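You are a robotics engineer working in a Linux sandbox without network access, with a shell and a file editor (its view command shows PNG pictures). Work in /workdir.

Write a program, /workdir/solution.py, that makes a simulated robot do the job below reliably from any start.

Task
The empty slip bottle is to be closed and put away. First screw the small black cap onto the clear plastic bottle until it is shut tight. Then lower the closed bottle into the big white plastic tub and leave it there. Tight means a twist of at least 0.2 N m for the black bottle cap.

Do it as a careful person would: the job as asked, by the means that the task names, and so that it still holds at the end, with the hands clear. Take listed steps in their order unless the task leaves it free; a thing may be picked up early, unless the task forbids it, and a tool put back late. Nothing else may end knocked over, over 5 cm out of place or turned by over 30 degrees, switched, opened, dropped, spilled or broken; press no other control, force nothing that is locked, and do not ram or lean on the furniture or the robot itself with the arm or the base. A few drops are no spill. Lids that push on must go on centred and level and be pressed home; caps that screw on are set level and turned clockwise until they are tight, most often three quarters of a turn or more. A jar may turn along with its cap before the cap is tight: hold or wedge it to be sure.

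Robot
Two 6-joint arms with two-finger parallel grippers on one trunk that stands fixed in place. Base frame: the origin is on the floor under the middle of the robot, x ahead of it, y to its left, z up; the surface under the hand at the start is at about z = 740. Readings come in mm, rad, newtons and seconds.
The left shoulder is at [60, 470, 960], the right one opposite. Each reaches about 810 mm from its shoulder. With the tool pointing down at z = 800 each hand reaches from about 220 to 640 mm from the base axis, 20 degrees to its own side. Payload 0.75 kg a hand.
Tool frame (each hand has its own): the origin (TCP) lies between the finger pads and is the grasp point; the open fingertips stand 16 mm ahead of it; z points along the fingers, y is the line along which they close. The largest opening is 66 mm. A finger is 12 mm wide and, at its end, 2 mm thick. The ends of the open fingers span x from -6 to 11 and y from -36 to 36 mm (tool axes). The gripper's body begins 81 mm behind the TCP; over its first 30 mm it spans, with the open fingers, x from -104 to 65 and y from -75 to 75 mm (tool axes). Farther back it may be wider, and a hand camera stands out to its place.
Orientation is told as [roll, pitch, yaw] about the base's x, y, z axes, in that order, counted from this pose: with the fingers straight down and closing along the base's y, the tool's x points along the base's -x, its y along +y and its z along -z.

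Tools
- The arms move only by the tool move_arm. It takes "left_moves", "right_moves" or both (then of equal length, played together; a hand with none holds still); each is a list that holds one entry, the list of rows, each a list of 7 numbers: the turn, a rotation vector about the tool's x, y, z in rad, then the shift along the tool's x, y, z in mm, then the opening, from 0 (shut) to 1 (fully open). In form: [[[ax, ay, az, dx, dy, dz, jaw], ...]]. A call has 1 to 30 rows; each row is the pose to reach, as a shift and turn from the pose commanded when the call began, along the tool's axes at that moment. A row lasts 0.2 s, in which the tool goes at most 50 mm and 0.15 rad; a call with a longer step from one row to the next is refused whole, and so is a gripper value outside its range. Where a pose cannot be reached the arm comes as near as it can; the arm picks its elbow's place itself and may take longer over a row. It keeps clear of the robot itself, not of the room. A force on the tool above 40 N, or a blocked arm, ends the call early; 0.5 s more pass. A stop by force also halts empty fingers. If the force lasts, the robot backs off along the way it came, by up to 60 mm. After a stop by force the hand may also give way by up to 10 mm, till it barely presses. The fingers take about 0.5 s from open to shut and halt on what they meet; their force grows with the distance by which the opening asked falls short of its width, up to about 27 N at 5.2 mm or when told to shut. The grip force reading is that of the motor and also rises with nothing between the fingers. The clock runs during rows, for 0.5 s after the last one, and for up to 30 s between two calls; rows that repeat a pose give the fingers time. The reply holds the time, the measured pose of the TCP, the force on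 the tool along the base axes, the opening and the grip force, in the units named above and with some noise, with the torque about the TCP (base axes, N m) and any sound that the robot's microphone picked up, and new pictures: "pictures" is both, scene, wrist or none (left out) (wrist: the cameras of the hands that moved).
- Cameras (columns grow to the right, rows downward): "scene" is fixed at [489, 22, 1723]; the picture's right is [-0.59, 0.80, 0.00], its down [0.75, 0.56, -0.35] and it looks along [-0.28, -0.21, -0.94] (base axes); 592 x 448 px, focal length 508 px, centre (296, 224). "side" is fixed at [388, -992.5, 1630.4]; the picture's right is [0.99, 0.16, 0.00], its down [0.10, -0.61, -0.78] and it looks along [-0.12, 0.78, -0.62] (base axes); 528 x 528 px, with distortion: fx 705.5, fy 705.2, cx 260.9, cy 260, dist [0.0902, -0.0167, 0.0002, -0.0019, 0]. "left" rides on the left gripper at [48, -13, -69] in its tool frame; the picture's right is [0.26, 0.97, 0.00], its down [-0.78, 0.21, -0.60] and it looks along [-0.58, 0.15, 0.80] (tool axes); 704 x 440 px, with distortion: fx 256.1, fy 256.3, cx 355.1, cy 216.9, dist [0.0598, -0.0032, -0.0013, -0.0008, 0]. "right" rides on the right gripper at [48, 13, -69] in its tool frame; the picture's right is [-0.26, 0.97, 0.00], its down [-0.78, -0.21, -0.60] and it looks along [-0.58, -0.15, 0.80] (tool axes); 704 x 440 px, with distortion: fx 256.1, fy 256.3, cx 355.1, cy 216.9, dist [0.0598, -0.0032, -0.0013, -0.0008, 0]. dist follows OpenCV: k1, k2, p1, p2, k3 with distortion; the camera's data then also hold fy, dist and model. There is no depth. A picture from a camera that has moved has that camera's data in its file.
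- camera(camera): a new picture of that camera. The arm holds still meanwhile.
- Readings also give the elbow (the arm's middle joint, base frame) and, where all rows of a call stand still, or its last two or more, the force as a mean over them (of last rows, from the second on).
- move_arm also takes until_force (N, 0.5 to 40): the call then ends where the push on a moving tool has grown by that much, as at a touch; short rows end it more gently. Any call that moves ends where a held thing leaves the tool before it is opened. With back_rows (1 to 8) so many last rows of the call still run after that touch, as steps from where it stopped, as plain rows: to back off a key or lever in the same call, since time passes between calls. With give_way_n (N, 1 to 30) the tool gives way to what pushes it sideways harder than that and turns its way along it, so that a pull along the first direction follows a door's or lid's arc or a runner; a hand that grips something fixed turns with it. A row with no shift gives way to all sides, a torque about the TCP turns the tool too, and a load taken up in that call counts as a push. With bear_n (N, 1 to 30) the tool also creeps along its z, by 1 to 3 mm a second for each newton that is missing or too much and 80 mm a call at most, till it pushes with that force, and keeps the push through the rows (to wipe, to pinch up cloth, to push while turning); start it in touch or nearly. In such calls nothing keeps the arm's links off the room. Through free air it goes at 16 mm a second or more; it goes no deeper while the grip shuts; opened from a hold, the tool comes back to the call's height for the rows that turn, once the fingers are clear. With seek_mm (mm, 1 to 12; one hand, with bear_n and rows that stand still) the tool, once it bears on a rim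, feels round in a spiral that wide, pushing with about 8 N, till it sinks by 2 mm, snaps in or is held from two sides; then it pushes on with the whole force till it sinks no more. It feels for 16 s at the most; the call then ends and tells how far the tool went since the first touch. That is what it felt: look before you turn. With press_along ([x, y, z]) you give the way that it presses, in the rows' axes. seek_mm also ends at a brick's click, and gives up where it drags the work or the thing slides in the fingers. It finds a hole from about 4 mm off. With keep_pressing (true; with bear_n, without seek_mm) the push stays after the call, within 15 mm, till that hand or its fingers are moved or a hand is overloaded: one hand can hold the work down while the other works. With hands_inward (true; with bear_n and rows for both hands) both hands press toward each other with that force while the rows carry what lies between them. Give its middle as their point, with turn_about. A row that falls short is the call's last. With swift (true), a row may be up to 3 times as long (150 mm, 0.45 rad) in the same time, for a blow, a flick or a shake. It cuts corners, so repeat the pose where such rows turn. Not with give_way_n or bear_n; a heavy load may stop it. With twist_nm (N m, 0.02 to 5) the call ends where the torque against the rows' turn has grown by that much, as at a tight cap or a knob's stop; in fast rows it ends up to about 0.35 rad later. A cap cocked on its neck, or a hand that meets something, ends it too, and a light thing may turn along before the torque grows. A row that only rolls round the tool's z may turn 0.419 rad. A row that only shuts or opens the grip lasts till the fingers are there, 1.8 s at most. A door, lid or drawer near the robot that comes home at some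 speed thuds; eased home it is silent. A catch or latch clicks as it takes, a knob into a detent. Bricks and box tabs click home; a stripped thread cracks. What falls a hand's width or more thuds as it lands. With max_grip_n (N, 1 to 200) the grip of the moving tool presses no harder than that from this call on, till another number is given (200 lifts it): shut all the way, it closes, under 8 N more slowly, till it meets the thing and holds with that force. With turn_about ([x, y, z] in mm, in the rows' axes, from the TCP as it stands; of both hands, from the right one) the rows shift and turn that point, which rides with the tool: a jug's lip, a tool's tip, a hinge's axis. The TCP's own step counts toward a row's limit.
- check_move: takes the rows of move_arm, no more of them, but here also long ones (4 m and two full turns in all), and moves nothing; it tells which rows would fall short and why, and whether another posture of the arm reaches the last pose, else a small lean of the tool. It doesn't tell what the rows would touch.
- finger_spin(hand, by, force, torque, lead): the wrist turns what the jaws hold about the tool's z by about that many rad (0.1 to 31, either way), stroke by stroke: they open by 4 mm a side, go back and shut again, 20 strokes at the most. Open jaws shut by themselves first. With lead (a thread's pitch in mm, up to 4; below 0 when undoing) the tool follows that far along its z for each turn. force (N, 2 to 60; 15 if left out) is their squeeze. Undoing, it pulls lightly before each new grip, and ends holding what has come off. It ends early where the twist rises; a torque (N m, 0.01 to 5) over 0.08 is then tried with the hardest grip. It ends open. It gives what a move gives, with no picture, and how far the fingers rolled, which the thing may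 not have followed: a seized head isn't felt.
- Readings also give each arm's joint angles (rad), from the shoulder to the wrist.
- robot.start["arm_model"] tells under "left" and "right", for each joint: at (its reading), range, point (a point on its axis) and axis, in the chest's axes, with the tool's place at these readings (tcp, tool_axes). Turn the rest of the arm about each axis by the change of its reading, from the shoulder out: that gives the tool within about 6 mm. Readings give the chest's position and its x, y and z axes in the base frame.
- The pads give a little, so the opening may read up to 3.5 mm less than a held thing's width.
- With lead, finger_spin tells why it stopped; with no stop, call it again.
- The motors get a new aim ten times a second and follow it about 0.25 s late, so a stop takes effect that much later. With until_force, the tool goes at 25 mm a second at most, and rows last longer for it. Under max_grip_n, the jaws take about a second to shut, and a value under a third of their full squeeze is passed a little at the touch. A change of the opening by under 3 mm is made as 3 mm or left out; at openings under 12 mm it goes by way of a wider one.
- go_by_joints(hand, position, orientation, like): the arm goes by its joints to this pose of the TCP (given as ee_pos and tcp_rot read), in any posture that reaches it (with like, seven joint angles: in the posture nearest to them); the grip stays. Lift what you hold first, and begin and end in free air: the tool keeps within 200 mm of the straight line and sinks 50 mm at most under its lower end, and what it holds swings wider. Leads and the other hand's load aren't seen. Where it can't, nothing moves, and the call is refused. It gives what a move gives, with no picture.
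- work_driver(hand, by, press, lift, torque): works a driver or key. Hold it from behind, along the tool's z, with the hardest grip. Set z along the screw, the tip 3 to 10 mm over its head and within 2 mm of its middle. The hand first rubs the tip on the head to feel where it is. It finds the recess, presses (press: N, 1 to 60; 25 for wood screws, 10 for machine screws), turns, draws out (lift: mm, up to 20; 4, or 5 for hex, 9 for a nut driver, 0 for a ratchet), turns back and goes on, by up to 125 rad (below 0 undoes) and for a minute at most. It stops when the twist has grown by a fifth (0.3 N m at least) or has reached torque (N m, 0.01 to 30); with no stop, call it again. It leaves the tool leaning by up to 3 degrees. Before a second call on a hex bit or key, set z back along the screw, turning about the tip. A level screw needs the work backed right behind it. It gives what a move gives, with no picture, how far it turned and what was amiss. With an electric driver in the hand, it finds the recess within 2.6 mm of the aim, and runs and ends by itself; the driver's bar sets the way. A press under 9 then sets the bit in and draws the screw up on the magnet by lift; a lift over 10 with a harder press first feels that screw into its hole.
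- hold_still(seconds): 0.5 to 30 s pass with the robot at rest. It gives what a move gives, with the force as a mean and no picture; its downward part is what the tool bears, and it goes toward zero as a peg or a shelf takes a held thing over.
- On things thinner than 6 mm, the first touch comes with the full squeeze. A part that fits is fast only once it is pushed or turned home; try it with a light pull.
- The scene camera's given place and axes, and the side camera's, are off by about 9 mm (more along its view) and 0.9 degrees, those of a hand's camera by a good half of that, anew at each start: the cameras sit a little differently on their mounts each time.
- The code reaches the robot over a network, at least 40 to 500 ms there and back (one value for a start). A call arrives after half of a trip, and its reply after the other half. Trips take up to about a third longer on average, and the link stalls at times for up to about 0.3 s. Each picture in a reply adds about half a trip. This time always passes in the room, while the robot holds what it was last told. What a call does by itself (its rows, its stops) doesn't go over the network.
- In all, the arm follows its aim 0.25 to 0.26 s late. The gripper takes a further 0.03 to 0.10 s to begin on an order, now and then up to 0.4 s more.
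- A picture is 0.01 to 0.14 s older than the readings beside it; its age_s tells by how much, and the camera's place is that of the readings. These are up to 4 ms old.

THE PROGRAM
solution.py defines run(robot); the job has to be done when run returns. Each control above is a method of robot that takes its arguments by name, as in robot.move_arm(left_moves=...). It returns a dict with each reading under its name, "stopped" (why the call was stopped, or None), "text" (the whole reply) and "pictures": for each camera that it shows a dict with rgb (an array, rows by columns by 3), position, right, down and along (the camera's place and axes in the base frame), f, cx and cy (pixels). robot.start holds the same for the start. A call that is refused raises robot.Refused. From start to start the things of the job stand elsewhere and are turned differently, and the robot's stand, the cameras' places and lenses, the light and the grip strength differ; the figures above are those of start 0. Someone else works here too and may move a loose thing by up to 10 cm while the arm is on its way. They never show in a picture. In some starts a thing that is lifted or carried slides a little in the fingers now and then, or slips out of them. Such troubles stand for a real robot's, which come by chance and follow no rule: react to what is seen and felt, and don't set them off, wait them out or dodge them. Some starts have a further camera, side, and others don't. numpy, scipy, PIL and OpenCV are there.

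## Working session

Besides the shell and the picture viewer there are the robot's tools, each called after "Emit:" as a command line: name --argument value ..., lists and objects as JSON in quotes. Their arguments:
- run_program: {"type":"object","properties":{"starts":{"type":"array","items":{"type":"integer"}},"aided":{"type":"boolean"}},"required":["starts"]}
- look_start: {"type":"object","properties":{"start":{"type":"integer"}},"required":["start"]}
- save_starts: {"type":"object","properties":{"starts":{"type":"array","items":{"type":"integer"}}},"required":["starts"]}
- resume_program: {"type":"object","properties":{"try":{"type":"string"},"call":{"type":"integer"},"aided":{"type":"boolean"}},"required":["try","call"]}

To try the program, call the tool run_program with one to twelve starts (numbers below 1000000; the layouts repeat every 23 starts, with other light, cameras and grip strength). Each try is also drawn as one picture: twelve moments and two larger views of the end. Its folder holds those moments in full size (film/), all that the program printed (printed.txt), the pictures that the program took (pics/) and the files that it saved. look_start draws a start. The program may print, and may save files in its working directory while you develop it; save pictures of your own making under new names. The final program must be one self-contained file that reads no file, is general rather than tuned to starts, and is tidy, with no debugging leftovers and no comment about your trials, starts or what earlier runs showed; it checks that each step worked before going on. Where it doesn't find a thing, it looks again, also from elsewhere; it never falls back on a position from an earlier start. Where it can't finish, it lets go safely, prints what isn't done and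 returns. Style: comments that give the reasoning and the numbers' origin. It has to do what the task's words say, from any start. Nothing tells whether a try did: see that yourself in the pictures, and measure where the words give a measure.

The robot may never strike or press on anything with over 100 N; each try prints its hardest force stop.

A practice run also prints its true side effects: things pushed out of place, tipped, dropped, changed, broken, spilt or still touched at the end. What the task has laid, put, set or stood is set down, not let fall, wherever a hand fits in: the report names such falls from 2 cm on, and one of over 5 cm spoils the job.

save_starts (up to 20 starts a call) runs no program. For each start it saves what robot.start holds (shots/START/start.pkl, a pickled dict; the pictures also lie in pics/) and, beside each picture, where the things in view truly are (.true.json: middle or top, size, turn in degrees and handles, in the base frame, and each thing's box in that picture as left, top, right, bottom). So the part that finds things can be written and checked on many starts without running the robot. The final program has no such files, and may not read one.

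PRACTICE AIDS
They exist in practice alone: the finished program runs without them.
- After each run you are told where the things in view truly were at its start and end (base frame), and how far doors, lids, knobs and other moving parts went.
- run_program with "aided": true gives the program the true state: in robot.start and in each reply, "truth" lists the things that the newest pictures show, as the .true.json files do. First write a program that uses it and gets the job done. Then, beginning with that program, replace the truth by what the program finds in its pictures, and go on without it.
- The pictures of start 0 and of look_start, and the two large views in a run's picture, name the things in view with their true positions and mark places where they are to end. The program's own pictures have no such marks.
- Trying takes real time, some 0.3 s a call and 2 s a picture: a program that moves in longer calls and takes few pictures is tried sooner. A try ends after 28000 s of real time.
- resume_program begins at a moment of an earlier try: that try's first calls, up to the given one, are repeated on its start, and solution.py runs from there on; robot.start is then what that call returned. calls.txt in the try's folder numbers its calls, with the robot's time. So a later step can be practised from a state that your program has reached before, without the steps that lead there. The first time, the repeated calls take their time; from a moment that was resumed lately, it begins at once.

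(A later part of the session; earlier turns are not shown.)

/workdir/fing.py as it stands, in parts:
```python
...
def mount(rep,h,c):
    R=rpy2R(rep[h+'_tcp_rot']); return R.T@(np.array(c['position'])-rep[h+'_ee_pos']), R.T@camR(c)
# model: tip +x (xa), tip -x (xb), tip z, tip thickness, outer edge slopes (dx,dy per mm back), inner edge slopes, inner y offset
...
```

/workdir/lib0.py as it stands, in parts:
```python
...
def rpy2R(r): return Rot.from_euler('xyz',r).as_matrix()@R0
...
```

```bash
cd /workdir
mkdir -p src; cat > src/a_head.py <<'E'
"""Screw the black cap onto the clear bottle, then stand the bottle in the white tub.

Units are mm, rad and N in the base frame unless a name says otherwise.

The arms' readings are several mm and degrees off, by an amount that changes with the
posture but little between neighbouring poses. So every close move is aimed at the place
and the upright at which the hand's own camera shows the thing: the error is then the same
in the measurement and in the move, and it cancels.
"""
import cv2
import numpy as np
from scipy.ndimage import gaussian_filter1d, map_coordinates
from scipy.spatial.transform import Rotation

UP = np.array([0.0, 0.0, 1.0])
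DOWNWARD = np.diag([-1.0, 1.0, -1.0])   # tool axes at roll = pitch = yaw = 0
TABLE_Z = 739.0                         # given as "about 740"
OPEN = 66.0                             # largest opening


class Trouble(Exception):
    """A step that could not be done."""


def unit(v):
    return v / np.linalg.norm(v, axis=-1, keepdims=True)


def turn(rotvec):
    return Rotation.from_rotvec(rotvec).as_matrix()


def rotvec(matrix):
    return Rotation.from_matrix(matrix).as_rotvec()


def angle(a, b):
    return np.arccos(np.clip(unit(a) @ unit(b), -1, 1))


def swing(a, b):
    """The shortest rotation that takes direction a to direction b."""
    normal = np.cross(unit(a), unit(b))
    size = np.linalg.norm(normal)
    return turn(normal * angle(a, b) / size) if size > 1e-9 else np.eye(3)


def flat(v):
    return float(np.hypot(v[0], v[1]))
E
cat > src/b_vision.py <<'E'
# ---------------------------------------------------------------------------------------
# Seeing. All three things are bodies of revolution of known size, so the outline in a
# single picture gives a thing's place and its axis.
# ---------------------------------------------------------------------------------------

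class Shape:
    """A body of revolution: convex parts, each a list of (radius, height) from the foot up.

    rings are further circles that show as edges, as (radius, height, sign); the sign of an
    edge is +1 where its outside is brighter, -1 where its inside is, 0 where either may be.
    """

    def __init__(self, parts, height, contrast, sign=1, rings=(), mouth=None, lid=None):
        self.parts, self.height, self.contrast = parts, height, contrast
        self.sign, self.rings, self.mouth, self.lid = sign, rings, mouth, lid

    def outline(self, foot, axis, eye, step):
        """Edge points seen from eye, about step apart, with tangents, outward ways, signs."""
        frame = swing(UP, axis)
        eye = frame.T @ (eye - foot)
        far, bearing = max(flat(eye), 1e-6), np.arctan2(eye[1], eye[0])
        rows = []   # radius, height, bearing, rise of the tangent (r, z; 0, 0 = round), sign

        def circle(radius):
            count = max(12, int(2 * np.pi * radius / step))
            return bearing + (np.arange(count) + 0.5) * 2 * np.pi / count

        def facing(low, high, theta):
            return ((high[1] - low[1]) * (far * np.cos(theta - bearing) - low[0])
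                    - (high[0] - low[0]) * (eye[2] - low[1])) > 0

        for part, closed_top in self.parts:
            full = [(0, part[0][1])] + part + [(0, part[-1][1])]
            for (r0, z0), (r1, z1) in zip(part, part[1:]):   # where the view grazes a wall
                cosine = (r0 + (r1 - r0) * (eye[2] - z0) / (z1 - z0)) / far
                if abs(cosine) < 1:
                    off = np.arccos(cosine)
                    sight = unit(np.array([far - r0 * cosine, r0 * np.sin(off), eye[2] - z0]))
                    wall = np.array([(r1 - r0) * cosine, -(r1 - r0) * np.sin(off), z1 - z0])
                    count = int(round(np.linalg.norm(np.cross(wall, sight)) / step))
                    for t in (np.arange(count) + 0.5) / max(count, 1):
                        for theta in (bearing - off, bearing + off):
                            rows.append((r0 + t * (r1 - r0), z0 + t * (z1 - z0), theta,
                                         r1 - r0, z1 - z0, self.sign))
            for i in range(1, len(full) - (1 if closed_top else 2)):   # where it grazes a rim
                theta = circle(full[i][0])
                edge = facing(full[i - 1], full[i], theta) != facing(full[i], full[i + 1], theta)
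                rows += [(*full[i], t, 0, 0, self.sign) for t in theta[edge]]
        for radius, height, sign in self.rings:
            theta = circle(radius)
            if not self.mouth:   # only the near side of a top differs from the silhouette
                theta = theta[far * np.cos(theta - bearing) > 1.3 * radius]
            rows += [(radius, height, t, 0, 0, sign) for t in theta]

        radius, height, theta, rise_r, rise_z, sign = np.array(rows).reshape(-1, 6).T
        out = np.c_[np.cos(theta), np.sin(theta), 0 * theta]
        points = out * radius[:, None] + height[:, None] * UP
        round_ = (rise_z == 0)[:, None]
        tangents = np.where(round_, np.cross(UP, out), out * rise_r[:, None] + rise_z[:, None] * UP)

        def crossing(level):
            t = (level - height) / (eye[2] - height)
            return np.linalg.norm((points + t[:, None] * (eye - points))[:, :2], axis=1)

        seen = np.ones(len(points), bool)
        if self.mouth:   # a ring on the floor shows only through the mouth
            seen = (radius != self.rings[0][0]) | (crossing(self.height) < self.mouth - 3)
        if self.lid:     # the cap hides what lies behind it
            wide, low, high = self.lid
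            seen = (height >= low) | (np.minimum(crossing(low), crossing(high)) > wide + 1.5)
        return (points[seen] @ frame.T + foot, unit(tangents[seen]) @ frame.T,
                out[seen] @ frame.T, sign[seen])


# Sizes are measured from pictures of the things. contrast is the step in log brightness per
# pixel that counts as a clear edge: the bottle shows only as a thin dark line.
BODY = [(31.3, 0), (33, 3.3), (33, 85), (32.2, 89), (17, 113)]
CAP_R, CAP_H, NECK_R, BOTTLE_H, CLOSED_H = 20.0, 16.0, 17.0, 130.0, 132.0
TUB_R, TUB_H, TUB_FLOOR_R, TUB_FLOOR = 87.0, 131.0, 64.0, 7.0
BOTTLE = Shape([(BODY, False), ([(NECK_R, 113), (NECK_R, BOTTLE_H)], False)], BOTTLE_H, 0.02)
CAP = Shape([([(CAP_R, 0), (CAP_R, CAP_H - 0.5)], True)], CAP_H, 0.05,
            rings=[(CAP_R - 0.5, CAP_H, -1)])
CLOSED = Shape([(BODY, False), ([(CAP_R, CLOSED_H - CAP_H), (CAP_R, CLOSED_H - 0.5)], True)],
               CLOSED_H, 0.02, lid=(CAP_R, CLOSED_H - CAP_H, CLOSED_H))
TUB = Shape([([(70, 0), (TUB_R, TUB_H)], True)], TUB_H, 0.05, sign=0,
            rings=[(TUB_FLOOR_R, TUB_FLOOR, 1)], mouth=TUB_R)

# A finger's end in the tool frame, measured in the hand cameras' pictures: its corners
# along x, its reach along z, its thickness, and the slopes (x, y per mm back) of the two
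# long edges that the camera sees as its outline.
TIP_X, TIP_Z, TIP_THICK = (8.0, -2.0), 17.0, 1.35
OUTER_SLOPE, INNER_SLOPE = (0.208, 0.413), (-0.348, 0.094)


def finger_corners(width, side, back):
    """A finger's outline from its outer edge round the tip to its inner edge."""
    y = width / 2
    corners = np.array([
        [TIP_X[0] + back * OUTER_SLOPE[0], y + TIP_THICK + back * OUTER_SLOPE[1], TIP_Z - back],
        [TIP_X[0], y + TIP_THICK, TIP_Z], [TIP_X[0], y, TIP_Z], [TIP_X[1], y, TIP_Z],
        [TIP_X[1] + back * INNER_SLOPE[0], y + back * INNER_SLOPE[1], TIP_Z - back]])
    return corners * [1, side, 1]


class Sighting:
    """Where a thing seems to stand, which way its axis points and how well the outline fits."""

    def __init__(self, foot, axis, score=0.0, share=0.0):
        self.foot, self.axis = np.array(foot, float), unit(np.array(axis, float))
        self.score, self.share = score, share

    def at(self, height):
        return self.foot + height * self.axis


class View:
    """One picture with its camera."""

    def __init__(self, picture):
        self.eye = np.array(picture["position"], float)
        u, _, vt = np.linalg.svd(np.array([picture[k] for k in ("right", "down", "along")]).T)
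        self.axes = u @ vt
        self.focal = np.array([picture["f"], picture.get("fy", picture["f"])])
        self.centre = np.array([picture["cx"], picture["cy"]])
        self.dist = picture.get("dist", np.zeros(5))
        self.rgb = picture["rgb"]
        logs = np.log(self.rgb.astype(np.float32) + 8)
        # Log brightness makes edges alike in any light. The table is brown and the things
        # are neutral, so some red-minus-blue is added for them to stand out the more.
        warmth = cv2.GaussianBlur(logs[..., 0] - logs[..., 2], (0, 0), 0.7)
        self.grey = cv2.GaussianBlur(logs.mean(2) + 0.5 * warmth, (0, 0), 0.7)
        self.free = np.zeros(self.grey.shape, np.uint8)   # 1 where nothing of the hand shows
        self.free[3:-3, 3:-3] = 1

    def project(self, points):
        local = (points - self.eye) @ self.axes
        depth = np.maximum(local[..., 2], 1.0)
        x, y = np.clip(local[..., 0] / depth, -2, 2), np.clip(local[..., 1] / depth, -2, 2)
        k1, k2, p1, p2, k3 = self.dist
        r2 = x * x + y * y
        gain = 1 + r2 * (k1 + r2 * (k2 + r2 * k3))
        bent = np.stack([x * gain + 2 * p1 * x * y + p2 * (r2 + 2 * x * x),
                         y * gain + p1 * (r2 + 2 * y * y) + 2 * p2 * x * y], -1)
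        return bent * self.focal + self.centre

    def cover(self, pixels, margin=4):
        """Leave the convex hull of these pixels out of all fits."""
        hull = cv2.convexHull(np.round(pixels).astype(np.int32))
        cv2.fillConvexPoly(self.free, hull, 0)
        cv2.polylines(self.free, [hull], True, 0, 2 * margin)

    def cells(self, pixels):
        rows, columns = self.free.shape
        return (np.clip(np.rint(pixels[..., 1]).astype(int), 0, rows - 1),
                np.clip(np.rint(pixels[..., 0]).astype(int), 0, columns - 1))

    def edges(self, points, tangents, outward):
        """The pixels of edge points, their outward normals, and how far each moves along its
        normal for a mm along the base's x, y and z."""
        pixels = self.project(points)
        slopes = np.stack([self.project(points + 0.01 * e) - pixels for e in np.eye(3)], -1) / 0.01
        along = np.einsum("nij,nj->ni", slopes, tangents)
        normals = unit(np.c_[along[:, 1], -along[:, 0]] + 1e-12)
        gains = np.einsum("ni,nij->nj", normals, slopes)
        flip = np.where((gains * outward).sum(1) < 0, -1.0, 1.0)[:, None]
        return pixels, normals * flip, gains * flip

    def profiles(self, pixels, normals, signs, reach):
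        """Edge strength across each edge point, every quarter pixel out to +-reach."""
        offsets = np.arange(-reach - 0.5, reach + 0.51, 0.25)
        across = pixels[:, None] + offsets[:, None] * normals[:, None]
        sideways = np.c_[-normals[:, 1], normals[:, 0]][:, None]
        # Three parallel lines are averaged against the grain; the difference between the
        # outer two tells of an edge that runs some other way.
        lines = [map_coordinates(self.grey, (across + k * sideways).T[::-1], order=1,
                                 mode="nearest").T for k in (-1.5, 0, 1.5)]
        mean = sum(lines) / 3
        step = mean[:, 4:] - mean[:, :-4]
        step = np.where(signs[:, None] == 0, np.abs(step), step * signs[:, None])
        step -= np.abs(lines[2] - lines[0])[:, 2:-2] / 3
        return offsets[2:-2], np.maximum(step, 0) * self.free[self.cells(across[:, 2:-2])]

    def match(self, model, move, state, spread, contrast, reach):
        """Fit a model's edges to the picture. Returns the state, the score and the visible share.

        model(state) gives the edge points, tangents, outward ways, signs, the point that turns
        are taken about, and the state's present distance from the prior; move(state, d) shifts
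        and turns it by the six numbers d; spread holds the prior's standard deviations.
        """
        draws = np.random.default_rng(0).standard_normal((6000, 6))
        draws[0] = 0
        prior = np.diag(1 / np.square(spread))
        # Random trials get near the best fit from afar, then least squares finish it.
        stages = [(r, True) for r in (reach, reach, reach / 2, reach / 2, 3) if r >= 3]
        for span, rough in stages + [(2.5, False), (2, False), (2, False), (2, False), (4, None)]:
            points, tangents, outward, signs, pivot, drift = model(state)
            pixels, normals, gains = self.edges(points, tangents, outward)
            seen = self.free[self.cells(pixels)] > 0
            if seen.sum() < 12:
                return state, 0.0, 0.0
            jac = np.c_[gains, np.cross(points - pivot, gains)][seen]
            offsets, steps = self.profiles(pixels[seen], normals[seen], signs[seen], round(span))
            strength = np.tanh(steps / contrast)
            if rough is None:
                # An outline is an edge with a quiet outside; clutter has edges everywhere.
                on, off = strength[:, np.abs(offsets) <= 0.75], strength[:, offsets >= 3]
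                return state, on.max(1).mean() - 0.5 * off.mean(), seen.mean()
            if rough:
                smooth = gaussian_filter1d(strength, max(span / 2, 2), axis=1, mode="constant")
                smooth[:, [0, -1]] = 0
                scatter = np.linalg.inv(jac.T @ jac / len(jac) / (span / 5) ** 2 + prior)
                trials = draws @ np.linalg.cholesky(scatter).T
                index = np.clip(np.rint((trials @ jac.T - offsets[0]) * 4).astype(int),
                                0, len(offsets) - 1)
                merit = smooth[np.arange(len(jac)), index].mean(1)
                merit -= 0.004 * (np.square((trials + drift) / spread)).sum(1)
                change = trials[np.argmax(merit)]
            else:
                pull = steps ** 3 * np.exp(-0.5 * np.square(offsets / (span / 2)))
                misses = (pull * offsets).sum(1) / (pull.sum(1) + 1e-15)
                weights = strength.max(1) ** 2 / (1 + np.square(misses / (span / 4)))
                # Errors along an outline go together, so a point counts as 0.7 px, not less.
                weighted = jac.T * weights / 0.7 ** 2
                change = np.linalg.solve(weighted @ jac + prior, weighted @ misses - prior @ drift)
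            state = move(state, change)

    def fit(self, shape, guess, shift=(30, 30, 12), tilt=0.06, reach=12):
        """Refine a guess, which is taken to be good to about shift (mm) and tilt (rad)."""
        middle = shape.height / 2
        step = np.linalg.norm(guess.at(middle) - self.eye) / self.focal[0] * 3   # 3 px apart

        def model(s):
            drift = np.r_[s.at(middle) - guess.at(middle), np.cross(guess.axis, s.axis)]
            return *shape.outline(s.foot, s.axis, self.eye, step), s.at(middle), drift

        def move(s, d):
            axis = turn(d[3:]) @ s.axis
            return Sighting(s.at(middle) + d[:3] - middle * axis, axis)

        spread = np.r_[shift, tilt, tilt, tilt]
        found, score, share = self.match(model, move, guess, spread, shape.contrast, reach)
        return Sighting(found.foot, found.axis, score, share)

    def scan(self, shape, low, high, level, axis=UP):
        """Score the outline on a grid of places between two corners, standing on this level."""
        slope = [cv2.Sobel(self.grey, cv2.CV_32F, *d) / 8 for d in ((1, 0), (0, 1))]
        maps = []
        for theta in np.arange(16) * np.pi / 8:
            c, s = np.cos(theta), np.sin(theta)
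            step = c * slope[0] + s * slope[1] - np.abs(c * slope[1] - s * slope[0])
            maps.append(cv2.dilate(np.tanh(np.maximum(step, 0) / shape.contrast), np.ones((3, 3))))
        maps = np.array(maps, np.float32)
        maps = np.concatenate([maps, np.maximum(maps, np.roll(maps, 8, 0))])   # either sign
        maps = (maps - [cv2.blur(m, (15, 15)) for m in maps]) * self.free
        # The outline changes slowly with the place, so one serves a tile of 30 mm.
        tile = np.mgrid[-15:15:2.5, -15:15:2.5].reshape(2, -1).T
        tile = np.c_[tile, np.zeros(len(tile))]
        places, scores = [], []
        for x in np.arange(low[0] + 15, high[0] + 15, 30):
            for y in np.arange(low[1] + 15, high[1] + 15, 30):
                foot = np.array([x, y, level])
                *edge, signs = shape.outline(foot, axis, self.eye, shape.height / 50 + 3)
                if len(signs) < 12:
                    continue
                pixels, normals, _ = self.edges(*edge)
                if self.free[self.cells(pixels)].mean() < 0.15:
                    continue
                bins = np.rint(np.arctan2(normals[:, 1], normals[:, 0]) * 8 / np.pi).astype(int)
                bins = (bins + 8 * (signs < 0)) % 16 + 16 * (signs == 0)
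                rows, columns = self.cells(self.project(edge[0] + tile[:, None]))
                seen = self.free[rows, columns].mean(1)
                scores.append(maps[bins, rows, columns].mean(1) / np.sqrt(np.maximum(seen, 0.4)))
                places.append(foot + tile)
        if not places:
            return np.zeros((0, 3)), np.zeros(0)
        return np.concatenate(places), np.concatenate(scores)

    def search(self, shape, low, high, level=TABLE_Z, axis=UP, tilt=0.06, count=4):
        """The likeliest places of a thing between two corners, best first."""
        places, scores = self.scan(shape, low, high, level, axis)
        found = []
        while len(found) < count and len(scores):
            best = places[np.argmax(scores)]
            reach = np.clip(16 * self.focal[0] / np.linalg.norm(best - self.eye), 3, 16)
            found.append(self.fit(shape, Sighting(best, axis), tilt=tilt,
                                  reach=reach if tilt > 0.03 else 3))
            others = np.linalg.norm(places - best, axis=1) > 20
            places, scores = places[others], scores[others]
        return sorted(found, key=lambda s: -s.score * min(1.0, s.share / 0.6))

    def locate_camera(self, tcp, axes, width):
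        """Where this hand camera really sits, from its view of the two finger ends.

        Returns the shift and turn of the camera in the tool frame, and the fit's score.
        """
        points, tangents, outward = [], [], []
        for side in (-1, 1):
            corners = finger_corners(width, side, 45)
            for i, count in ((0, 14), (2, 6), (3, 14)):
                a, b = corners[i], corners[i + 1]
                for t in np.linspace(0.1, 0.9, count):
                    point = a + t * (b - a)
                    points.append(point)
                    tangents.append(unit(b - a))
                    outward.append(point - corners.mean(0) * [1, 1, 0] - [0, 0, min(point[2], 7)])
        points = np.array(points) @ axes.T + tcp
        tangents, outward = np.array(tangents) @ axes.T, np.array(outward) @ axes.T

        # Moving the fingers one way looks like moving the camera the other way.
        def model(s):
            moved = (points - self.eye) @ turn(s[3:]).T + self.eye + s[:3]
            return moved, tangents, outward, np.ones(len(points)), self.eye, s

        spread = np.r_[6, 6, 6, 0.006, 0.006, 0.006]   # the mounts' errors as given
        starts = [axes @ [x, y, 0] for x in (-6, 0, 6) for y in (-4, 4)]
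        fits = [self.match(model, np.add, np.r_[s, 0, 0, 0], spread, 0.1, 20) for s in starts]
        state, score, _ = max(fits, key=lambda f: f[1])
        return -axes.T @ turn(-state[3:]) @ state[:3], -axes.T @ state[3:], score

    def mount(self, tcp, axes, width, shift, twist):
        """Correct a hand camera's place, and leave the fingers out."""
        self.eye = self.eye + axes @ shift
        self.axes = turn(axes @ twist) @ self.axes
        for side in (-1, 1):
            # Behind 55 mm a finger bulges outward and then runs off the picture.
            corners = finger_corners(width, side, 55)
            bulge = np.array([[22, side * (width / 2 + 36), -36], [22, side * (width / 2 + 60), -60],
                              [-30, side * (width / 2 + 4), -65]])
            self.cover(self.project(np.vstack([corners, bulge]) @ axes.T + tcp))
E
cat > build.py <<'E'
import glob,sys
parts=[open(f).read().strip('\n') for f in sorted(glob.glob('/workdir/src/*.py'))]
txt='\n\n\n'.join(parts)+'\n'
open('/workdir/core.py','w').write(txt)
if len(sys.argv)>1:
    extra='' if sys.argv[1]=='final' else '\n\n'+open(sys.argv[1]).read()
    open('/workdir/solution.py','w').write(txt+extra)
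E
python3 build.py; cat > ev1.py <<'E'
from core import *
import pickle,json,glob,time,sys
from lib0 import rpy2R
from multiprocessing import Pool
np.set_printoptions(linewidth=200,suppress=True,precision=1)
cv2.setNumThreads(1)
def truth(s):
    T={}
    for f in glob.glob(f'shots/{s}/pics/*.true.json'):
        for t in json.load(open(f))['things']: T[t['name']]=np.array(t['centre'])
    if s%23==5: T['black bottle cap']=np.array([310,90,747.])
    return T
def one(s):
    d=pickle.load(open(f'shots/{s}/start.pkl','rb')); T=truth(s); out=f'{s:2d}'
    for cam in sys.argv[1].split(','):
        v=View(d['pictures'][cam]); hand=cam in('left','right')
        if hand:
            p=np.array(d[cam+'_ee_pos']); R=rpy2R(d[cam+'_tcp_rot']); sh,tw,sc=v.locate_camera(p,R,66); v.mount(p,R,66,sh,tw); out+=f' | {cam} {sh} {sc:.2f}'
        for n,shape in(('slip bottle',BOTTLE),('black bottle cap',CAP),('reclaim tub',TUB)):
            f=v.search(shape,(200,-450),(620,320),tilt=0.06 if hand else 0.02)
            e=[flat(x.foot-T[n]) for x in f]; ok=[i for i,x in enumerate(e) if x<55]; bad=[x.score*min(1,x.share/.6) for x,y in zip(f,e) if y>=55]
            out+=f' | {n[-3:]} '+(f'#{ok[0]} {f[ok[0]].score:.2f}/{f[ok[0]].share:.1f} e{e[ok[0]]:2.0f}' if ok else 'MISS           ')+f' bad {max(bad+[0]):.2f}'
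    return out
if __name__=='__main__':
    t=time.time()
    with Pool(2) as p:
        for o in p.imap(one,eval(sys.argv[2])): print(o)
    print(time.time()-t)
E
export OMP_NUM_THREADS=1 OPENBLAS_NUM_THREADS=1; python3 ev1.py scene,side "range(24)"
```

```text
 0 | tle #0 0.93/1.0 e13 bad 0.46 | cap #0 0.80/1.0 e14 bad 0.57 | tub #0 0.48/1.0 e11 bad 0.35 | tle #0 0.82/1.0 e 1 bad 0.26 | cap #0 0.86/1.0 e17 bad 0.52 | tub #0 0.62/1.0 e 5 bad 0.26
 1 | tle #0 0.81/1.0 e 4 bad 0.46 | cap #0 0.85/1.0 e 3 bad 0.61 | tub #0 0.55/1.0 e 8 bad 0.45 | tle #0 0.52/1.0 e 4 bad 0.44 | cap #0 0.79/1.0 e11 bad 0.36 | tub #0 0.81/1.0 e12 bad 0.24
 2 | tle #0 0.91/1.0 e23 bad 0.53 | cap #0 0.84/1.0 e23 bad 0.80 | tub #0 0.54/1.0 e17 bad 0.28 | tle #0 0.74/1.0 e10 bad 0.00 | cap #0 0.89/1.0 e11 bad 0.52 | tub #0 0.67/1.0 e14 bad 0.27
 3 | tle #0 0.92/1.0 e20 bad 0.64 | cap #0 0.76/1.0 e20 bad 0.56 | tub #0 0.51/1.0 e19 bad 0.31 | tle #0 0.68/1.0 e16 bad 0.48 | cap #0 0.80/1.0 e16 bad 0.39 | tub #0 0.76/1.0 e23 bad 0.41
 4 | tle #0 0.91/1.0 e21 bad 0.51 | cap #0 0.56/1.0 e23 bad 0.44 | tub #0 0.64/1.0 e24 bad 0.39 | tle #0 0.72/1.0 e17 bad 0.36 | cap #0 0.83/1.0 e13 bad 0.36 | tub #0 0.75/1.0 e20 bad 0.39
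 5 | tle #0 0.88/1.0 e23 bad 0.64 | cap #0 0.88/1.0 e24 bad 0.68 | tub #0 0.54/1.0 e15 bad 0.40 | tle #0 0.58/1.0 e12 bad 0.37 | cap #0 0.74/1.0 e21 bad 0.41 | tub #0 0.74/1.0 e11 bad 0.39
 6 | tle #0 0.81/1.0 e 1 bad 0.65 | cap #0 0.78/1.0 e 2 bad 0.60 | tub #0 0.63/1.0 e 8 bad 0.30 | tle #0 0.63/1.0 e13 bad 0.44 | cap #0 0.69/1.0 e 7 bad 0.32 | tub #0 0.65/1.0 e16 bad 0.35
 7 | tle #0 0.83/1.0 e12 bad 0.44 | cap #0 0.87/1.0 e12 bad 0.81 | tub #0 0.63/1.0 e12 bad 0.41 | tle #0 0.59/1.0 e11 bad 0.41 | cap #0 0.74/1.0 e 7 bad 0.44 | tub #0 0.87/1.0 e10 bad 0.28
 8 | tle #0 0.98/1.0 e11 bad 0.58 | cap #0 0.68/1.0 e13 bad 0.48 | tub #0 0.49/1.0 e22 bad 0.37 | tle #0 0.81/1.0 e15 bad 0.36 | cap #0 0.88/1.0 e14 bad 0.46 | tub #0 0.66/1.0 e12 bad 0.28
 9 | tle #0 0.86/1.0 e11 bad 0.51 | cap #0 0.70/1.0 e12 bad 0.70 | tub #0 0.48/1.0 e10 bad 0.28 | tle #0 0.68/1.0 e 6 bad 0.37 | cap #0 0.83/1.0 e10 bad 0.31 | tub #0 0.63/1.0 e12 bad 0.21
10 | tle #0 0.73/1.0 e 8 bad 0.48 | cap #0 0.81/1.0 e 9 bad 0.67 | tub #0 0.57/1.0 e14 bad 0.33 | tle #0 0.80/1.0 e12 bad 0.44 | cap #0 0.85/1.0 e19 bad 0.49 | tub #0 0.67/1.0 e13 bad 0.31
11 | tle #0 0.79/1.0 e25 bad 0.45 | cap #0 0.73/1.0 e25 bad 0.57 | tub #0 0.50/1.0 e21 bad 0.40 | tle #0 0.79/1.0 e 3 bad 0.51 | cap #0 0.84/1.0 e 7 bad 0.44 | tub #0 0.57/1.0 e 7 bad 0.35
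12 | tle #0 0.69/1.0 e18 bad 0.56 | cap #0 0.79/1.0 e18 bad 0.45 | tub #0 0.44/1.0 e18 bad 0.31 | tle #0 0.84/1.0 e10 bad 0.57 | cap #0 0.85/1.0 e 3 bad 0.49 | tub #0 0.68/1.0 e13 bad 0.26
13 | tle #0 0.63/1.0 e12 bad 0.56 | cap #0 0.68/1.0 e15 bad 0.66 | tub #0 0.55/1.0 e 9 bad 0.32 | tle #0 0.83/1.0 e12 bad 0.32 | cap #0 0.70/1.0 e 7 bad 0.27 | tub #0 0.56/1.0 e19 bad 0.27
14 | tle #1 0.46/1.0 e27 bad 0.48 | cap MISS            bad 0.43 | tub #0 0.55/1.0 e31 bad 0.30 | tle #0 0.43/1.0 e18 bad 0.34 | cap #0 0.89/1.0 e16 bad 0.41 | tub #0 0.90/1.0 e32 bad 0.33
15 | tle #0 0.91/1.0 e22 bad 0.52 | cap #1 0.77/1.0 e21 bad 0.81 | tub #2 0.32/1.0 e23 bad 0.47 | tle #0 0.72/1.0 e10 bad 0.37 | cap #0 0.80/1.0 e23 bad 0.36 | tub #0 0.75/1.0 e 8 bad 0.26
16 | tle #0 0.85/1.0 e10 bad 0.48 | cap #0 0.81/1.0 e10 bad 0.53 | tub #0 0.52/1.0 e 2 bad 0.30 | tle #0 0.49/1.0 e 4 bad 0.39 | cap #0 0.64/1.0 e 7 bad 0.32 | tub #0 0.67/1.0 e 6 bad 0.33
17 | tle #0 0.83/1.0 e10 bad 0.61 | cap #0 0.84/1.0 e10 bad 0.66 | tub #0 0.62/1.0 e 2 bad 0.38 | tle #0 0.79/1.0 e16 bad 0.46 | cap #0 0.83/1.0 e14 bad 0.43 | tub #0 0.63/1.0 e18 bad 0.39
18 | tle #0 0.91/1.0 e 2 bad 0.49 | cap #0 0.86/1.0 e 2 bad 0.49 | tub #0 0.41/1.0 e11 bad 0.40 | tle #0 0.83/1.0 e21 bad 0.53 | cap #0 0.85/1.0 e27 bad 0.50 | tub #0 0.60/1.0 e11 bad 0.39
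19 | tle #0 0.87/1.0 e 3 bad 0.53 | cap #0 0.63/1.0 e 3 bad 0.53 | tub #0 0.49/1.0 e10 bad 0.40 | tle #0 0.81/1.0 e11 bad 0.51 | cap #0 0.71/1.0 e15 bad 0.50 | tub #0 0.65/1.0 e 6 bad 0.44
20 | tle #0 0.70/1.0 e41 bad 0.61 | cap #0 0.59/1.0 e43 bad 0.59 | tub #0 0.48/1.0 e36 bad 0.36 | tle #0 0.68/1.0 e 4 bad 0.35 | cap #0 0.88/1.0 e10 bad 0.46 | tub #0 0.62/1.0 e 7 bad 0.27
21 | tle #0 0.92/1.0 e21 bad 0.49 | cap #0 0.84/1.0 e23 bad 0.72 | tub #0 0.55/1.0 e 9 bad 0.34 | tle #0 0.74/1.0 e16 bad 0.47 | cap #0 0.87/1.0 e13 bad 0.53 | tub #0 0.62/1.0 e18 bad 0.27
22 | tle #0 0.63/1.0 e12 bad 0.62 | cap #1 0.52/1.0 e22 bad 0.56 | tub #0 0.65/1.0 e20 bad 0.40 | tle #0 0.75/1.0 e 3 bad 0.40 | cap #0 0.81/1.0 e23 bad 0.71 | tub #0 0.60/1.0 e 2 bad 0.23
23 | tle #1 0.57/1.0 e38 bad 0.58 | cap #0 0.68/1.0 e35 bad 0.50 | tub #0 0.65/1.0 e38 bad 0.38 | tle #0 0.84/1.0 e 4 bad 0.37 | cap #0 0.81/1.0 e 4 bad 0.39 | tub #0 0.84/1.0 e13 bad 0.25
76.63491106033325
```

```bash
cd /workdir; export OMP_NUM_THREADS=1 OPENBLAS_NUM_THREADS=1; cat > viz.py <<'E'
from core import *
def overlay(v,items,S=2,box=None,pad=25):
    im=(255*(v.rgb[:,:,::-1]/255.)**0.7).astype(np.uint8); im[v.free==0]=im[v.free==0]//2+np.array([50,0,0],np.uint8)
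    P=[v.project(sh.outline(s.foot,s.axis,v.eye,np.linalg.norm(s.foot-v.eye)/v.focal[0]*3)[0]) for sh,s in items]
    if box is None:
        A=np.vstack(P); box=(max(0,int(A[:,0].min())-pad),max(0,int(A[:,1].min())-pad),int(A[:,0].max())+pad,int(A[:,1].max())+pad)
    x0,y0,x1,y1=box; cr=cv2.resize(im[y0:y1,x0:x1],None,fx=S,fy=S,interpolation=cv2.INTER_CUBIC)
    for p,col in zip(P,[(0,255,0),(0,0,255),(255,255,0),(255,0,255)]*3):
        for u,w in p: cv2.circle(cr,(int((u-x0+.5)*S),int((w-y0+.5)*S)),1,col,-1)
    return cr
def sheet(ims,cols,name='v/t.png',labels=None):
    H=max(i.shape[0] for i in ims);W=max(i.shape[1] for i in ims); rows=(len(ims)+cols-1)//cols; M=np.zeros((rows*H,cols*W,3),np.uint8)
    for k,i in enumerate(ims):
        M[k//cols*H:k//cols*H+i.shape[0],k%cols*W:k%cols*W+i.shape[1]]=i
        if labels: cv2.putText(M,str(labels[k]),(k%cols*W+4,k//cols*H+16),0,0.5,(0,255,255),1)
    cv2.imwrite('/workdir/'+name,M)
E
python3 - <<'E'
from viz import *; from ev1 import *
ims=[]
for s,cam in((2,'scene'),(4,'scene'),(10,'scene'),(0,'side'),(7,'side'),(14,'side')):
    d=pickle.load(open(f'shots/{s}/start.pkl','rb')); T=truth(s)['reclaim tub']; v=View(d['pictures'][cam])
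    f=v.search(TUB,T[:2]-45,T[:2]+45,tilt=0.02)[0]; ims.append(overlay(v,[(TUB,f)],3,pad=10)); print(f.foot,T)
sheet(ims,3)
E
```

```text
[ 403.7 -116.2  727.6] [ 394. -125.  805.]
[ 398.9 -158.4  745.6] [ 405. -182.  805.]
[ 475.9 -120.9  748. ] [ 491. -126.  805.]
[ 298.9 -253.8  744.8] [ 302. -250.  805.]
[ 530.8 -320.1  736.9] [ 523. -326.  805.]
[ 423.1 -159.1  750.9] [ 419. -183.  805.]
```

View /workdir/v/t.png

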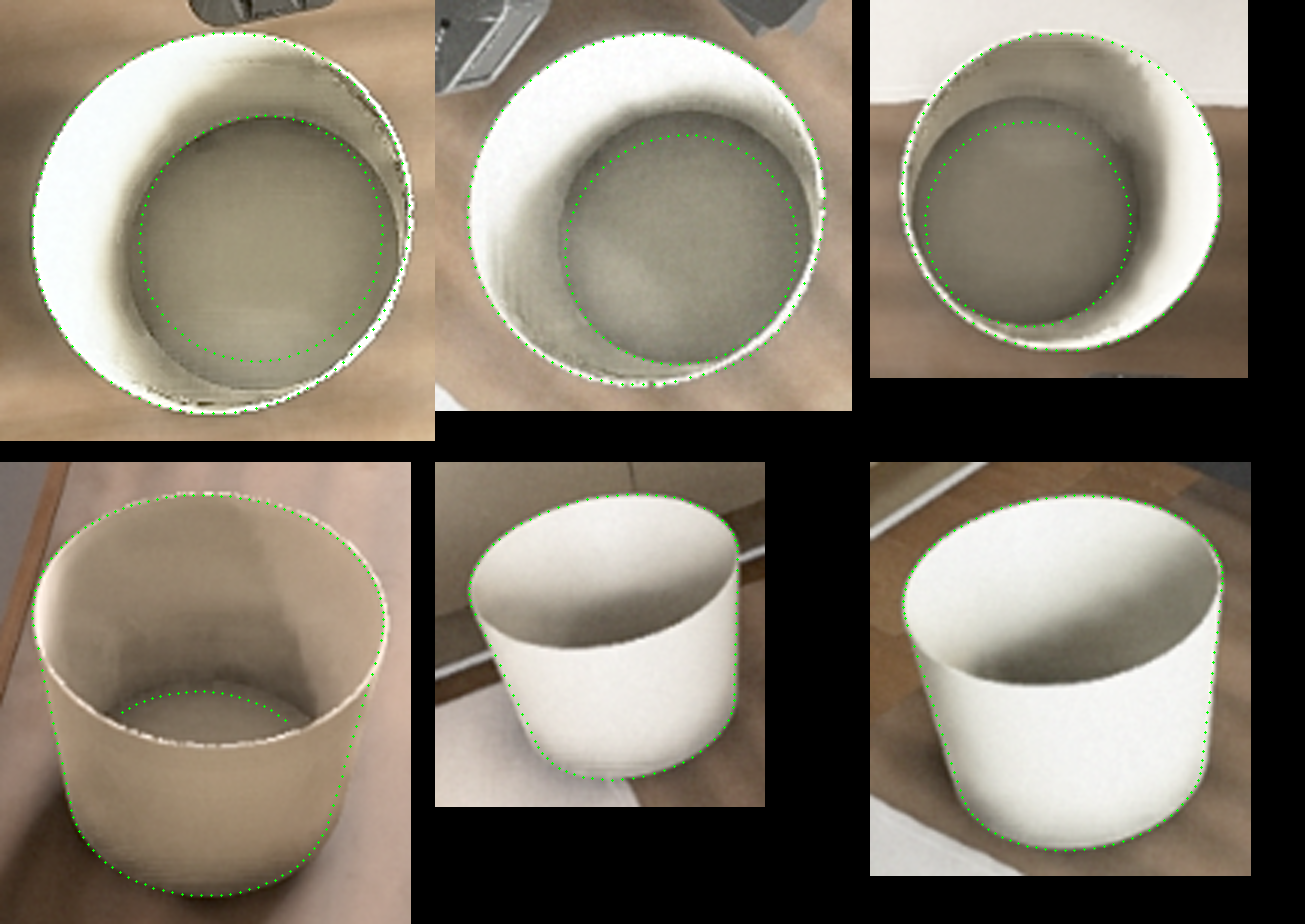

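```bash
cd /workdir; sed -i 's/87.0, 131.0, 64.0, 7.0/87.0, 131.0, 71.5, 7.0/; s/\[(70, 0), (TUB_R, TUB_H)\]/[(73.5, 0), (TUB_R, TUB_H)]/' src/b_vision.py
cat > src/c_arm.py <<'E'
# ---------------------------------------------------------------------------------------
# Moving. Each joint sticks until its command leads it by some mrad, which at the tool is
# up to 20 mm. Paths are therefore planned in joint angles, each joint is given that lead in
# the direction it is to go, and the lead is learnt afresh from every move.
# ---------------------------------------------------------------------------------------

JOINTS = [0, 1, 3, 4, 5, 6]   # the third reading is a dummy: its range is zero
# First guess of the lead for going down / up in angle: waist, shoulder, elbow, forearm,
# wrist, roll. The shoulder needs most when it lifts the arm.
FIRST_LEADS = np.array([[-4, -22, -9, -4, -7, -4], [4, 10, 9, 4, 3, 4]]) / 1000
# Changes smaller than this (about 0.5 mm at the tool) are not worth a reversal of the joint.
LEAST_CHANGE = np.array([1, 1.5, 1.5, 2.5, 2.5, 5]) / 1000


class Arm:
    """One arm with its gripper and its camera."""

    def __init__(self, robot, name):
        self.robot, self.name = robot, name
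        start = robot.start
        model = start["arm_model"][name]
        origin, chest = np.array(start["chest position"]), np.array(start["chest axes"])
        self.zero = np.array(model["at"])[JOINTS]
        self.limits = np.array(model["range"])[JOINTS]
        self.pivots = np.array(model["point"])[JOINTS] @ chest + origin
        self.hinges = unit(np.array(model["axis"])[JOINTS] @ chest)
        self.zero_tcp = np.array(model["tcp"]) @ chest + origin
        self.zero_axes = Rotation.from_matrix((np.array(model["tool_axes"]) @ chest).T).as_matrix()
        self.shoulder = self.pivots[1]
        self.leads = FIRST_LEADS.copy()
        self.camera_shift, self.camera_twist = np.zeros(3), np.zeros(3)
        self.read(start)
        self.command = self.joints.copy()
        self.jaw = min(1.0, self.width / OPEN)

    def read(self, reply):
        def get(key):
            return np.array(reply[f"{self.name}_{key}"], float)

        self.tcp = get("ee_pos")
        self.axes = Rotation.from_euler("xyz", get("tcp_rot")).as_matrix() @ DOWNWARD
        self.force, self.torque = get("ft_force"), get("torque")
        self.width = float(get("gripper_width"))
        # The pose is read to finer steps than the angles are.
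        self.joints = self.solve(self.tcp, self.axes, get("joint angles")[JOINTS])[0]

    def forward(self, joints):
        """The tool's place and axes at these angles, and each joint's point and axis."""
        rotation, shift = np.eye(3), np.zeros(3)
        pivots, hinges = [], []
        turns = turn(self.hinges * (joints - self.zero)[:, None])
        for pivot, hinge, step in zip(self.pivots, self.hinges, turns):
            pivots.append(rotation @ pivot + shift)
            hinges.append(rotation @ hinge)
            shift = shift + rotation @ (pivot - step @ pivot)
            rotation = rotation @ step
        return (rotation @ self.zero_tcp + shift, rotation @ self.zero_axes,
                np.array(pivots), np.array(hinges))

    def solve(self, tcp, axes, joints):
        """The angles for a pose, starting from these, and how far they fall short (mm)."""
        joints = joints.copy()
        for _ in range(40):
            place, frame, pivots, hinges = self.forward(joints)
            # The wrist is 200 mm behind the TCP, which sets the weight of a turn.
            error = np.r_[tcp - place, 200 * rotvec(axes @ frame.T)]
            if np.linalg.norm(error) < 0.02:
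                break
            jac = np.c_[np.cross(hinges, place - pivots), 200 * hinges].T
            change = np.linalg.solve(jac.T @ jac + 4 * np.eye(6), jac.T @ error)
            joints += change * min(1.0, 0.3 / np.abs(change).max())
            joints = np.clip(joints, *self.limits.T)
        return joints, np.linalg.norm(error)

    def send(self, rows, **options):
        reply = self.robot.move_arm(**{f"{self.name}_moves": [np.array(rows, float).tolist()]},
                                    pictures="none", **options)
        self.read(reply)
        return reply

    def follow(self, poses, learn=True, **options):
        """Go through these poses, a row each. Returns why the move was stopped, if it was."""
        held, joints = self.joints.copy(), self.joints
        command, heading, commands = self.command.copy(), np.zeros(6, int), []
        for tcp, axes in poses:
            joints = self.solve(tcp, axes, joints)[0]
            moving = np.abs(joints - held) > LEAST_CHANGE
            heading[moving] = np.sign(joints - held)[moving]
            held[moving] = joints[moving]
            command = np.where(moving, held + np.where(heading > 0, *self.leads[::-1]), command)
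            commands.append(command)
        while commands:
            tcp, axes = self.forward(self.command)[:2]
            rows, last = [], self.command
            while commands and len(rows) < 30:
                # A change of lead lengthens a row; split it to stay within 50 mm and 0.15 rad.
                before, after = self.forward(last), self.forward(commands[0])
                size = max(np.linalg.norm(after[0] - before[0]) / 47,
                           np.linalg.norm(rotvec(after[1] @ before[1].T)) / 0.14)
                last = commands.pop(0) if size <= 1 else last + (commands[0] - last) / np.ceil(size)
                place, frame = self.forward(last)[:2]
                rows.append([*rotvec(axes.T @ frame), *(axes.T @ (place - tcp)), self.jaw])
            reply = self.send(rows, **options)
            self.command = last
            if reply["stopped"]:
                self.forget_command()
                return reply["stopped"]
        if learn:
            lead = self.command - self.joints
            self.leads[0] = np.where(heading < 0, lead, self.leads[0])
            self.leads[1] = np.where(heading > 0, lead, self.leads[1])
        return None

    def forget_command(self):
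        """After a call that the robot ended or steered itself, its command is at the tool."""
        self.command = self.joints.copy()

    def line(self, tcp, axes, pace):
        """Poses along the straight way there, pace mm apart; the last few slow down."""
        shift, spin = tcp - self.tcp, rotvec(axes @ self.axes.T)
        count = max(np.linalg.norm(shift) / pace, np.linalg.norm(spin) / 0.13)
        marks = [count - back for back in (0, 0.15, 0.5, *np.arange(1.2, count)) if back < count]
        if np.linalg.norm(shift) < 6 and count < 1:
            marks = [count]
        return [(self.tcp + shift * m / count, turn(spin * m / count) @ self.axes)
                for m in marks[::-1]]

    def move(self, tcp, axes=None, pace=40, within=None, **options):
        """Go straight to a pose; with within (mm), go on correcting till it is that close."""
        axes = self.axes if axes is None else axes
        for _ in range(5):
            stopped = self.follow(self.line(np.array(tcp, float), axes, pace), **options)
            if stopped or within is None or np.linalg.norm(self.tcp - tcp) < within:
                break
        return stopped

    def grip(self, width, rows=1, **options):
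        self.jaw = width / OPEN
        return self.send([[0, 0, 0, 0, 0, 0, self.jaw]] * rows, **options)

    def picture(self):
        return View(self.robot.camera(camera=self.name)["pictures"][self.name])

    def look(self):
        view = self.picture()
        view.mount(self.tcp, self.axes, self.width, self.camera_shift, self.camera_twist)
        return view

    def calibrate(self):
        shift, twist, score = self.picture().locate_camera(self.tcp, self.axes, self.width)
        self.camera_shift, self.camera_twist = shift, twist
        return score

    def upright(self, bearing, axis=UP):
        """Tool axes with the fingers down along axis and the camera looking out along bearing."""
        return swing(UP, axis) @ turn(bearing * UP) @ DOWNWARD

    def bearing(self, place):
        return np.arctan2(place[1] - self.shoulder[1], place[0] - self.shoulder[0])
E
cat > dev.py <<'E'
import pickle, numpy as np
np.set_printoptions(linewidth=200,suppress=True,precision=1)
class Spy:
    """logs every call"""
    def __init__(s,robot,verbose=True): s._r=robot; s.start=robot.start; s.Refused=robot.Refused; s.log=[]; s.truth={}; s.last=robot.start; s.verbose=verbose; s.see(robot.start)
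    def see(s,rep):
        for t in rep.get('truth',[]): s.truth[t['name']]=t
    def T(s,n):
        for k,t in s.truth.items():
            if k.endswith(n): return np.array(t['centre'])
    def tt(s):
        return ' '.join(f"{k.split()[-1]}{t['centre']} y{t['yaw']:.0f} t{t['tilt']}" for k,t in s.truth.items() if k in('slip bottle','black bottle cap'))
    def __getattr__(s,n):
        f=getattr(s._r,n)
        def g(**kw):
            rep=f(**kw); s.see(rep)
            if 'clock' in rep: s.last=rep
            s.log.append((n,kw,dict(s.last,**rep)))
            if s.verbose and 'clock' in rep:
                h=kw.get('hand') or ('left' if 'left_moves' in kw else 'right')
                o={k:v for k,v in kw.items() if k not in('left_moves','right_moves','pictures','hand')}
                print(f" [{len(s.log)}] {rep['clock']} {h[0]} {rep[h+'_ee_pos']} F{rep[h+'_ft_force']} Tz{rep[h+'_torque'][2]} w{rep[h+'_gripper_width']} q7 {rep[h+'_joint angles'][6]} {o or ''} {rep['stopped'] or ''} {rep.get('sound','')}"+(' '+s.tt() if s.verbose==2 else ''))
            return rep
        return g
    def save(s): pickle.dump((s.start,s.log),open('log.pkl','wb'))
def extra(rep):
    return [l for l in rep['text'].split('\n') if not any(l.startswith(p) for p in('left_','right_','chest','clock'))]
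E
cat > x1.py <<'E'
import sys; sys.path.insert(0,'/workdir')
from dev import *
def rep_(n,f,a): 
    print(n,f.foot,'tilt',np.degrees(np.cross(UP,f.axis))[:2],f'{f.score:.2f} {f.share:.2f}','in tool',a.axes.T@(f.foot-a.tcp),np.degrees(a.axes.T@np.cross(-a.axes[:,2],f.axis))[:2])
def run(robot):
    r=Spy(robot)
    try: go(r)
    finally: r.save()
def go(r):
    L=Arm(r,'left'); R=Arm(r,'right')
    R.move([280,-400,1100],DOWNWARD)
    cap=r.T('cap'); bot=r.T('slip bottle')
    b=L.bearing(cap)
    L.move([cap[0],cap[1],930],L.upright(b),within=3); print('cal',L.calibrate(),L.camera_shift,np.degrees(L.camera_twist))
    L.move([cap[0],cap[1],830],L.upright(b),within=3); print('cal',L.calibrate(),L.camera_shift,np.degrees(L.camera_twist))
    cap=r.T('cap')
    f=L.look().search(CAP,cap[:2]-45,cap[:2]+45)[0]; rep_('cap',f,L)
    for h in (45,38,38):
        L.move(f.at(h),L.upright(b,f.axis),pace=20,within=1); print(L.leads*1e3)
        f=L.look().fit(CAP,f,shift=(6,6,6),tilt=.04); rep_('cap',f,L)
    L.move(f.at(20),L.upright(b,f.axis),pace=10,within=1)
    f=L.look().fit(CAP,f,shift=(6,6,6),tilt=.04); rep_('cap',f,L)
    r.verbose=2
    L.grip(0,max_grip_n=200)
    f=L.look().fit(CAP,f,shift=(6,6,6),tilt=.04); rep_('cap',f,L)
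    loc=Sighting(L.axes.T@(f.foot-L.tcp),L.axes.T@f.axis)
    L.move(L.tcp+[0,0,170],pace=30)
    bot=r.T('slip bottle'); b=L.bearing(bot)
    L.move([bot[0],bot[1],930],L.upright(b,f.axis),within=2)
    def both(B):
        v=L.look(); c=v.fit(CAP,Sighting(L.tcp+L.axes@loc.foot,L.axes@loc.axis),shift=(3,3,3),tilt=.03,reach=8); rep_('held',c,L)
        v.cover(v.project(CAP.outline(c.foot,c.axis,v.eye,2)[0]))
        B=v.search(BOTTLE,r.T('slip bottle')[:2]-45,r.T('slip bottle')[:2]+45)[0] if B is None else v.fit(BOTTLE,B,shift=(6,6,6),tilt=.03); rep_('bottle',B,L)
        d=c.foot-B.at(130); print('   gap',d@B.axis,'side',d-B.axis*(d@B.axis),'angle',np.degrees(angle(c.axis,B.axis)))
        return c,B
    c,B=both(None); c,B=both(None)
    for gap in (20,10,6,5,4):
        ax=swing(-L.axes[:,2],B.axis)@L.axes
        L.move(B.at(130+gap)-ax@L.axes.T@(c.foot-L.tcp),ax,pace=10,within=1.0); print(L.leads*1e3)
        c,B=both(B)
E
python3 build.py x1.py
```

```text
(no output)
```

Emit:
run_program --starts '[4]' --aided true

```text
start 4: the program ran to its end; ended at 52 s after 48 calls; force stops 0; side effects: slip bottle/cap is still touched; picture: runs/005_start4/film.png
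truly, at the start (base frame, mm): slip bottle middle [384.0, 29.0, 804.0], turned -80.0 degrees; reclaim tub middle [405.0, -182.0, 805.0], turned 145.0 degrees; black bottle cap middle [360.0, 140.0, 747.0], turned -90.0 degrees; wire scoring tool middle [473.0, 259.0, 746.0], turned -86.0 degrees; wooden spoon middle [512.0, 400.0, 747.0], turned -89.0 degrees
truly, at the end (base frame, mm): slip bottle middle [384.0, 29.0, 804.0], turned -80.0 degrees; reclaim tub middle [405.0, -182.0, 805.0], turned 145.0 degrees; black bottle cap middle [383.0, 30.0, 883.0], turned -95.0 degrees; wire scoring tool middle [473.0, 259.0, 746.0], turned -86.0 degrees; slip jar middle [729.0, -117.0, 806.0], turned -92.0 degrees
3.6 -37.8  -1.7   1.5  -2.6  -5.3]
 [  3.3   8.6   4.1   1.9  -2.7   3.5]]
held [384.8  27.7 879.6] tilt [-0.5 -0.2] 0.96 0.73 in tool [-0.1  0.6 18. ] [-0.1 -0.3]
bottle [384.6  26.3 738.9] tilt [-0.4 -0. ] 0.92 0.65 in tool [ -0.7   0.1 158.7] [-0.  -0.2]
   gap 10.759484544234862 side [ 0.3  0.4 -0. ] angle 0.14487667807257412
 [38] 43.4 l [385.5, 27.7, 896.8] F[18.2, -25.5, 0.2] Tz-0.01 w38.9 q7 0.01    bottle[384.0, 29.0, 804.0] y-80 t0 cap[385.0, 30.0, 888.0] y-95 t1
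 [39] 44.4 l [383.7, 26.5, 893.3] F[2.5, -2.4, 5.7] Tz0.05 w38.9 q7 0.012    bottle[384.0, 29.0, 804.0] y-80 t0 cap[383.0, 29.0, 884.0] y-95 t1
[[ -3.6 -37.8  -1.7   1.5  -4.6  -5.3]
 [  2.2  11.8   7.2   1.9  -2.7   3.5]]
held [383.8  26.8 873.7] tilt [-0.8 -0.2] 0.95 0.72 in tool [ 0.4  0.4 19.6] [ 0.  -0.1]
bottle [384.5  26.8 738.6] tilt [-0.4 -0.1] 0.94 0.63 in tool [  1.4   1.4 154.7] [-0.1  0.3]
   gap 5.057794972273429 side [-0.5 -0.9  0. ] angle 0.4193204606804245
 [41] 46.0 l [383.6, 27.0, 891.2] F[-17.6, 22.1, -3.4] Tz0.02 w38.9 q7 0.01    bottle[384.0, 29.0, 804.0] y-80 t0 cap[383.0, 29.0, 882.0] y-95 t2
 [42] 46.9 l [384.8, 28.3, 894.4] F[15.8, -22.0, -0.1] Tz0.0 w38.9 q7 0.007    bottle[384.0, 29.0, 804.0] y-80 t0 cap[384.0, 30.0, 885.0] y-95 t1
 [43] 48.2 l [384.7, 26.7, 894.8] F[-15.6, 22.8, -2.9] Tz-0.01 w38.9 q7 0.01    bottle[384.0, 29.0, 804.0] y-80 t0 cap[384.0, 29.0, 886.0] y-95 t1
 [44] 49.2 l [384.7, 26.6, 894.7] F[-9.6, 15.0, -0.5] Tz-0.02 w38.9 q7 0.01    bottle[384.0, 29.0, 804.0] y-80 t0 cap[384.0, 29.0, 886.0] y-95 t1
 [45] 50.2 l [384.6, 26.5, 894.6] F[-0.8, 1.8, 3.3] Tz-0.06 w38.9 q7 0.012    bottle[384.0, 29.0, 804.0] y-80 t0 cap[384.0, 29.0, 885.0] y-95 t1
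[[ -4.5 -32.    4.9   1.1  -0.7  -5.3]
 [  2.5   7.3   7.7   1.9  -6.    3.5]]
held [385.   26.8 875.4] tilt [-0.8 -0.3] 0.95 0.73 in tool [ 0.2  0.6 19.2] [ 0.1 -0.2]
bottle [384.7  26.6 738.8] tilt [-0.4 -0.1] 0.93 0.65 in tool [  1.6   0.6 155.8] [-0.   0.2]
   gap 6.666569079350884 side [ 0.5 -0.7  0. ] angle 0.4530991541242983
 [47] 51.8 l [383.8, 27.7, 892.2] F[-0.1, 2.1, 2.7] Tz-0.03 w38.9 q7 0.012    bottle[384.0, 29.0, 804.0] y-80 t0 cap[383.0, 30.0, 883.0] y-95 t2
[[ -4.5 -32.    4.9   1.1  -1.   -5.3]
 [  2.5   9.5   4.7   1.9  -6.    3.5]]
held [383.8  28.2 873.1] tilt [-0.5 -0.1] 0.94 0.73 in tool [ 0.5  0.4 19.1] [ 0.1 -0.2]
bottle [384.6  26.8 738.8] tilt [-0.4 -0.1] 0.94 0.59 in tool [ -0.4   0.7 153.4] [-0.1 -0.1]
   gap 4.263533154769052 side [-0.6  0.4 -0. ] angle 0.15201912774320941
```

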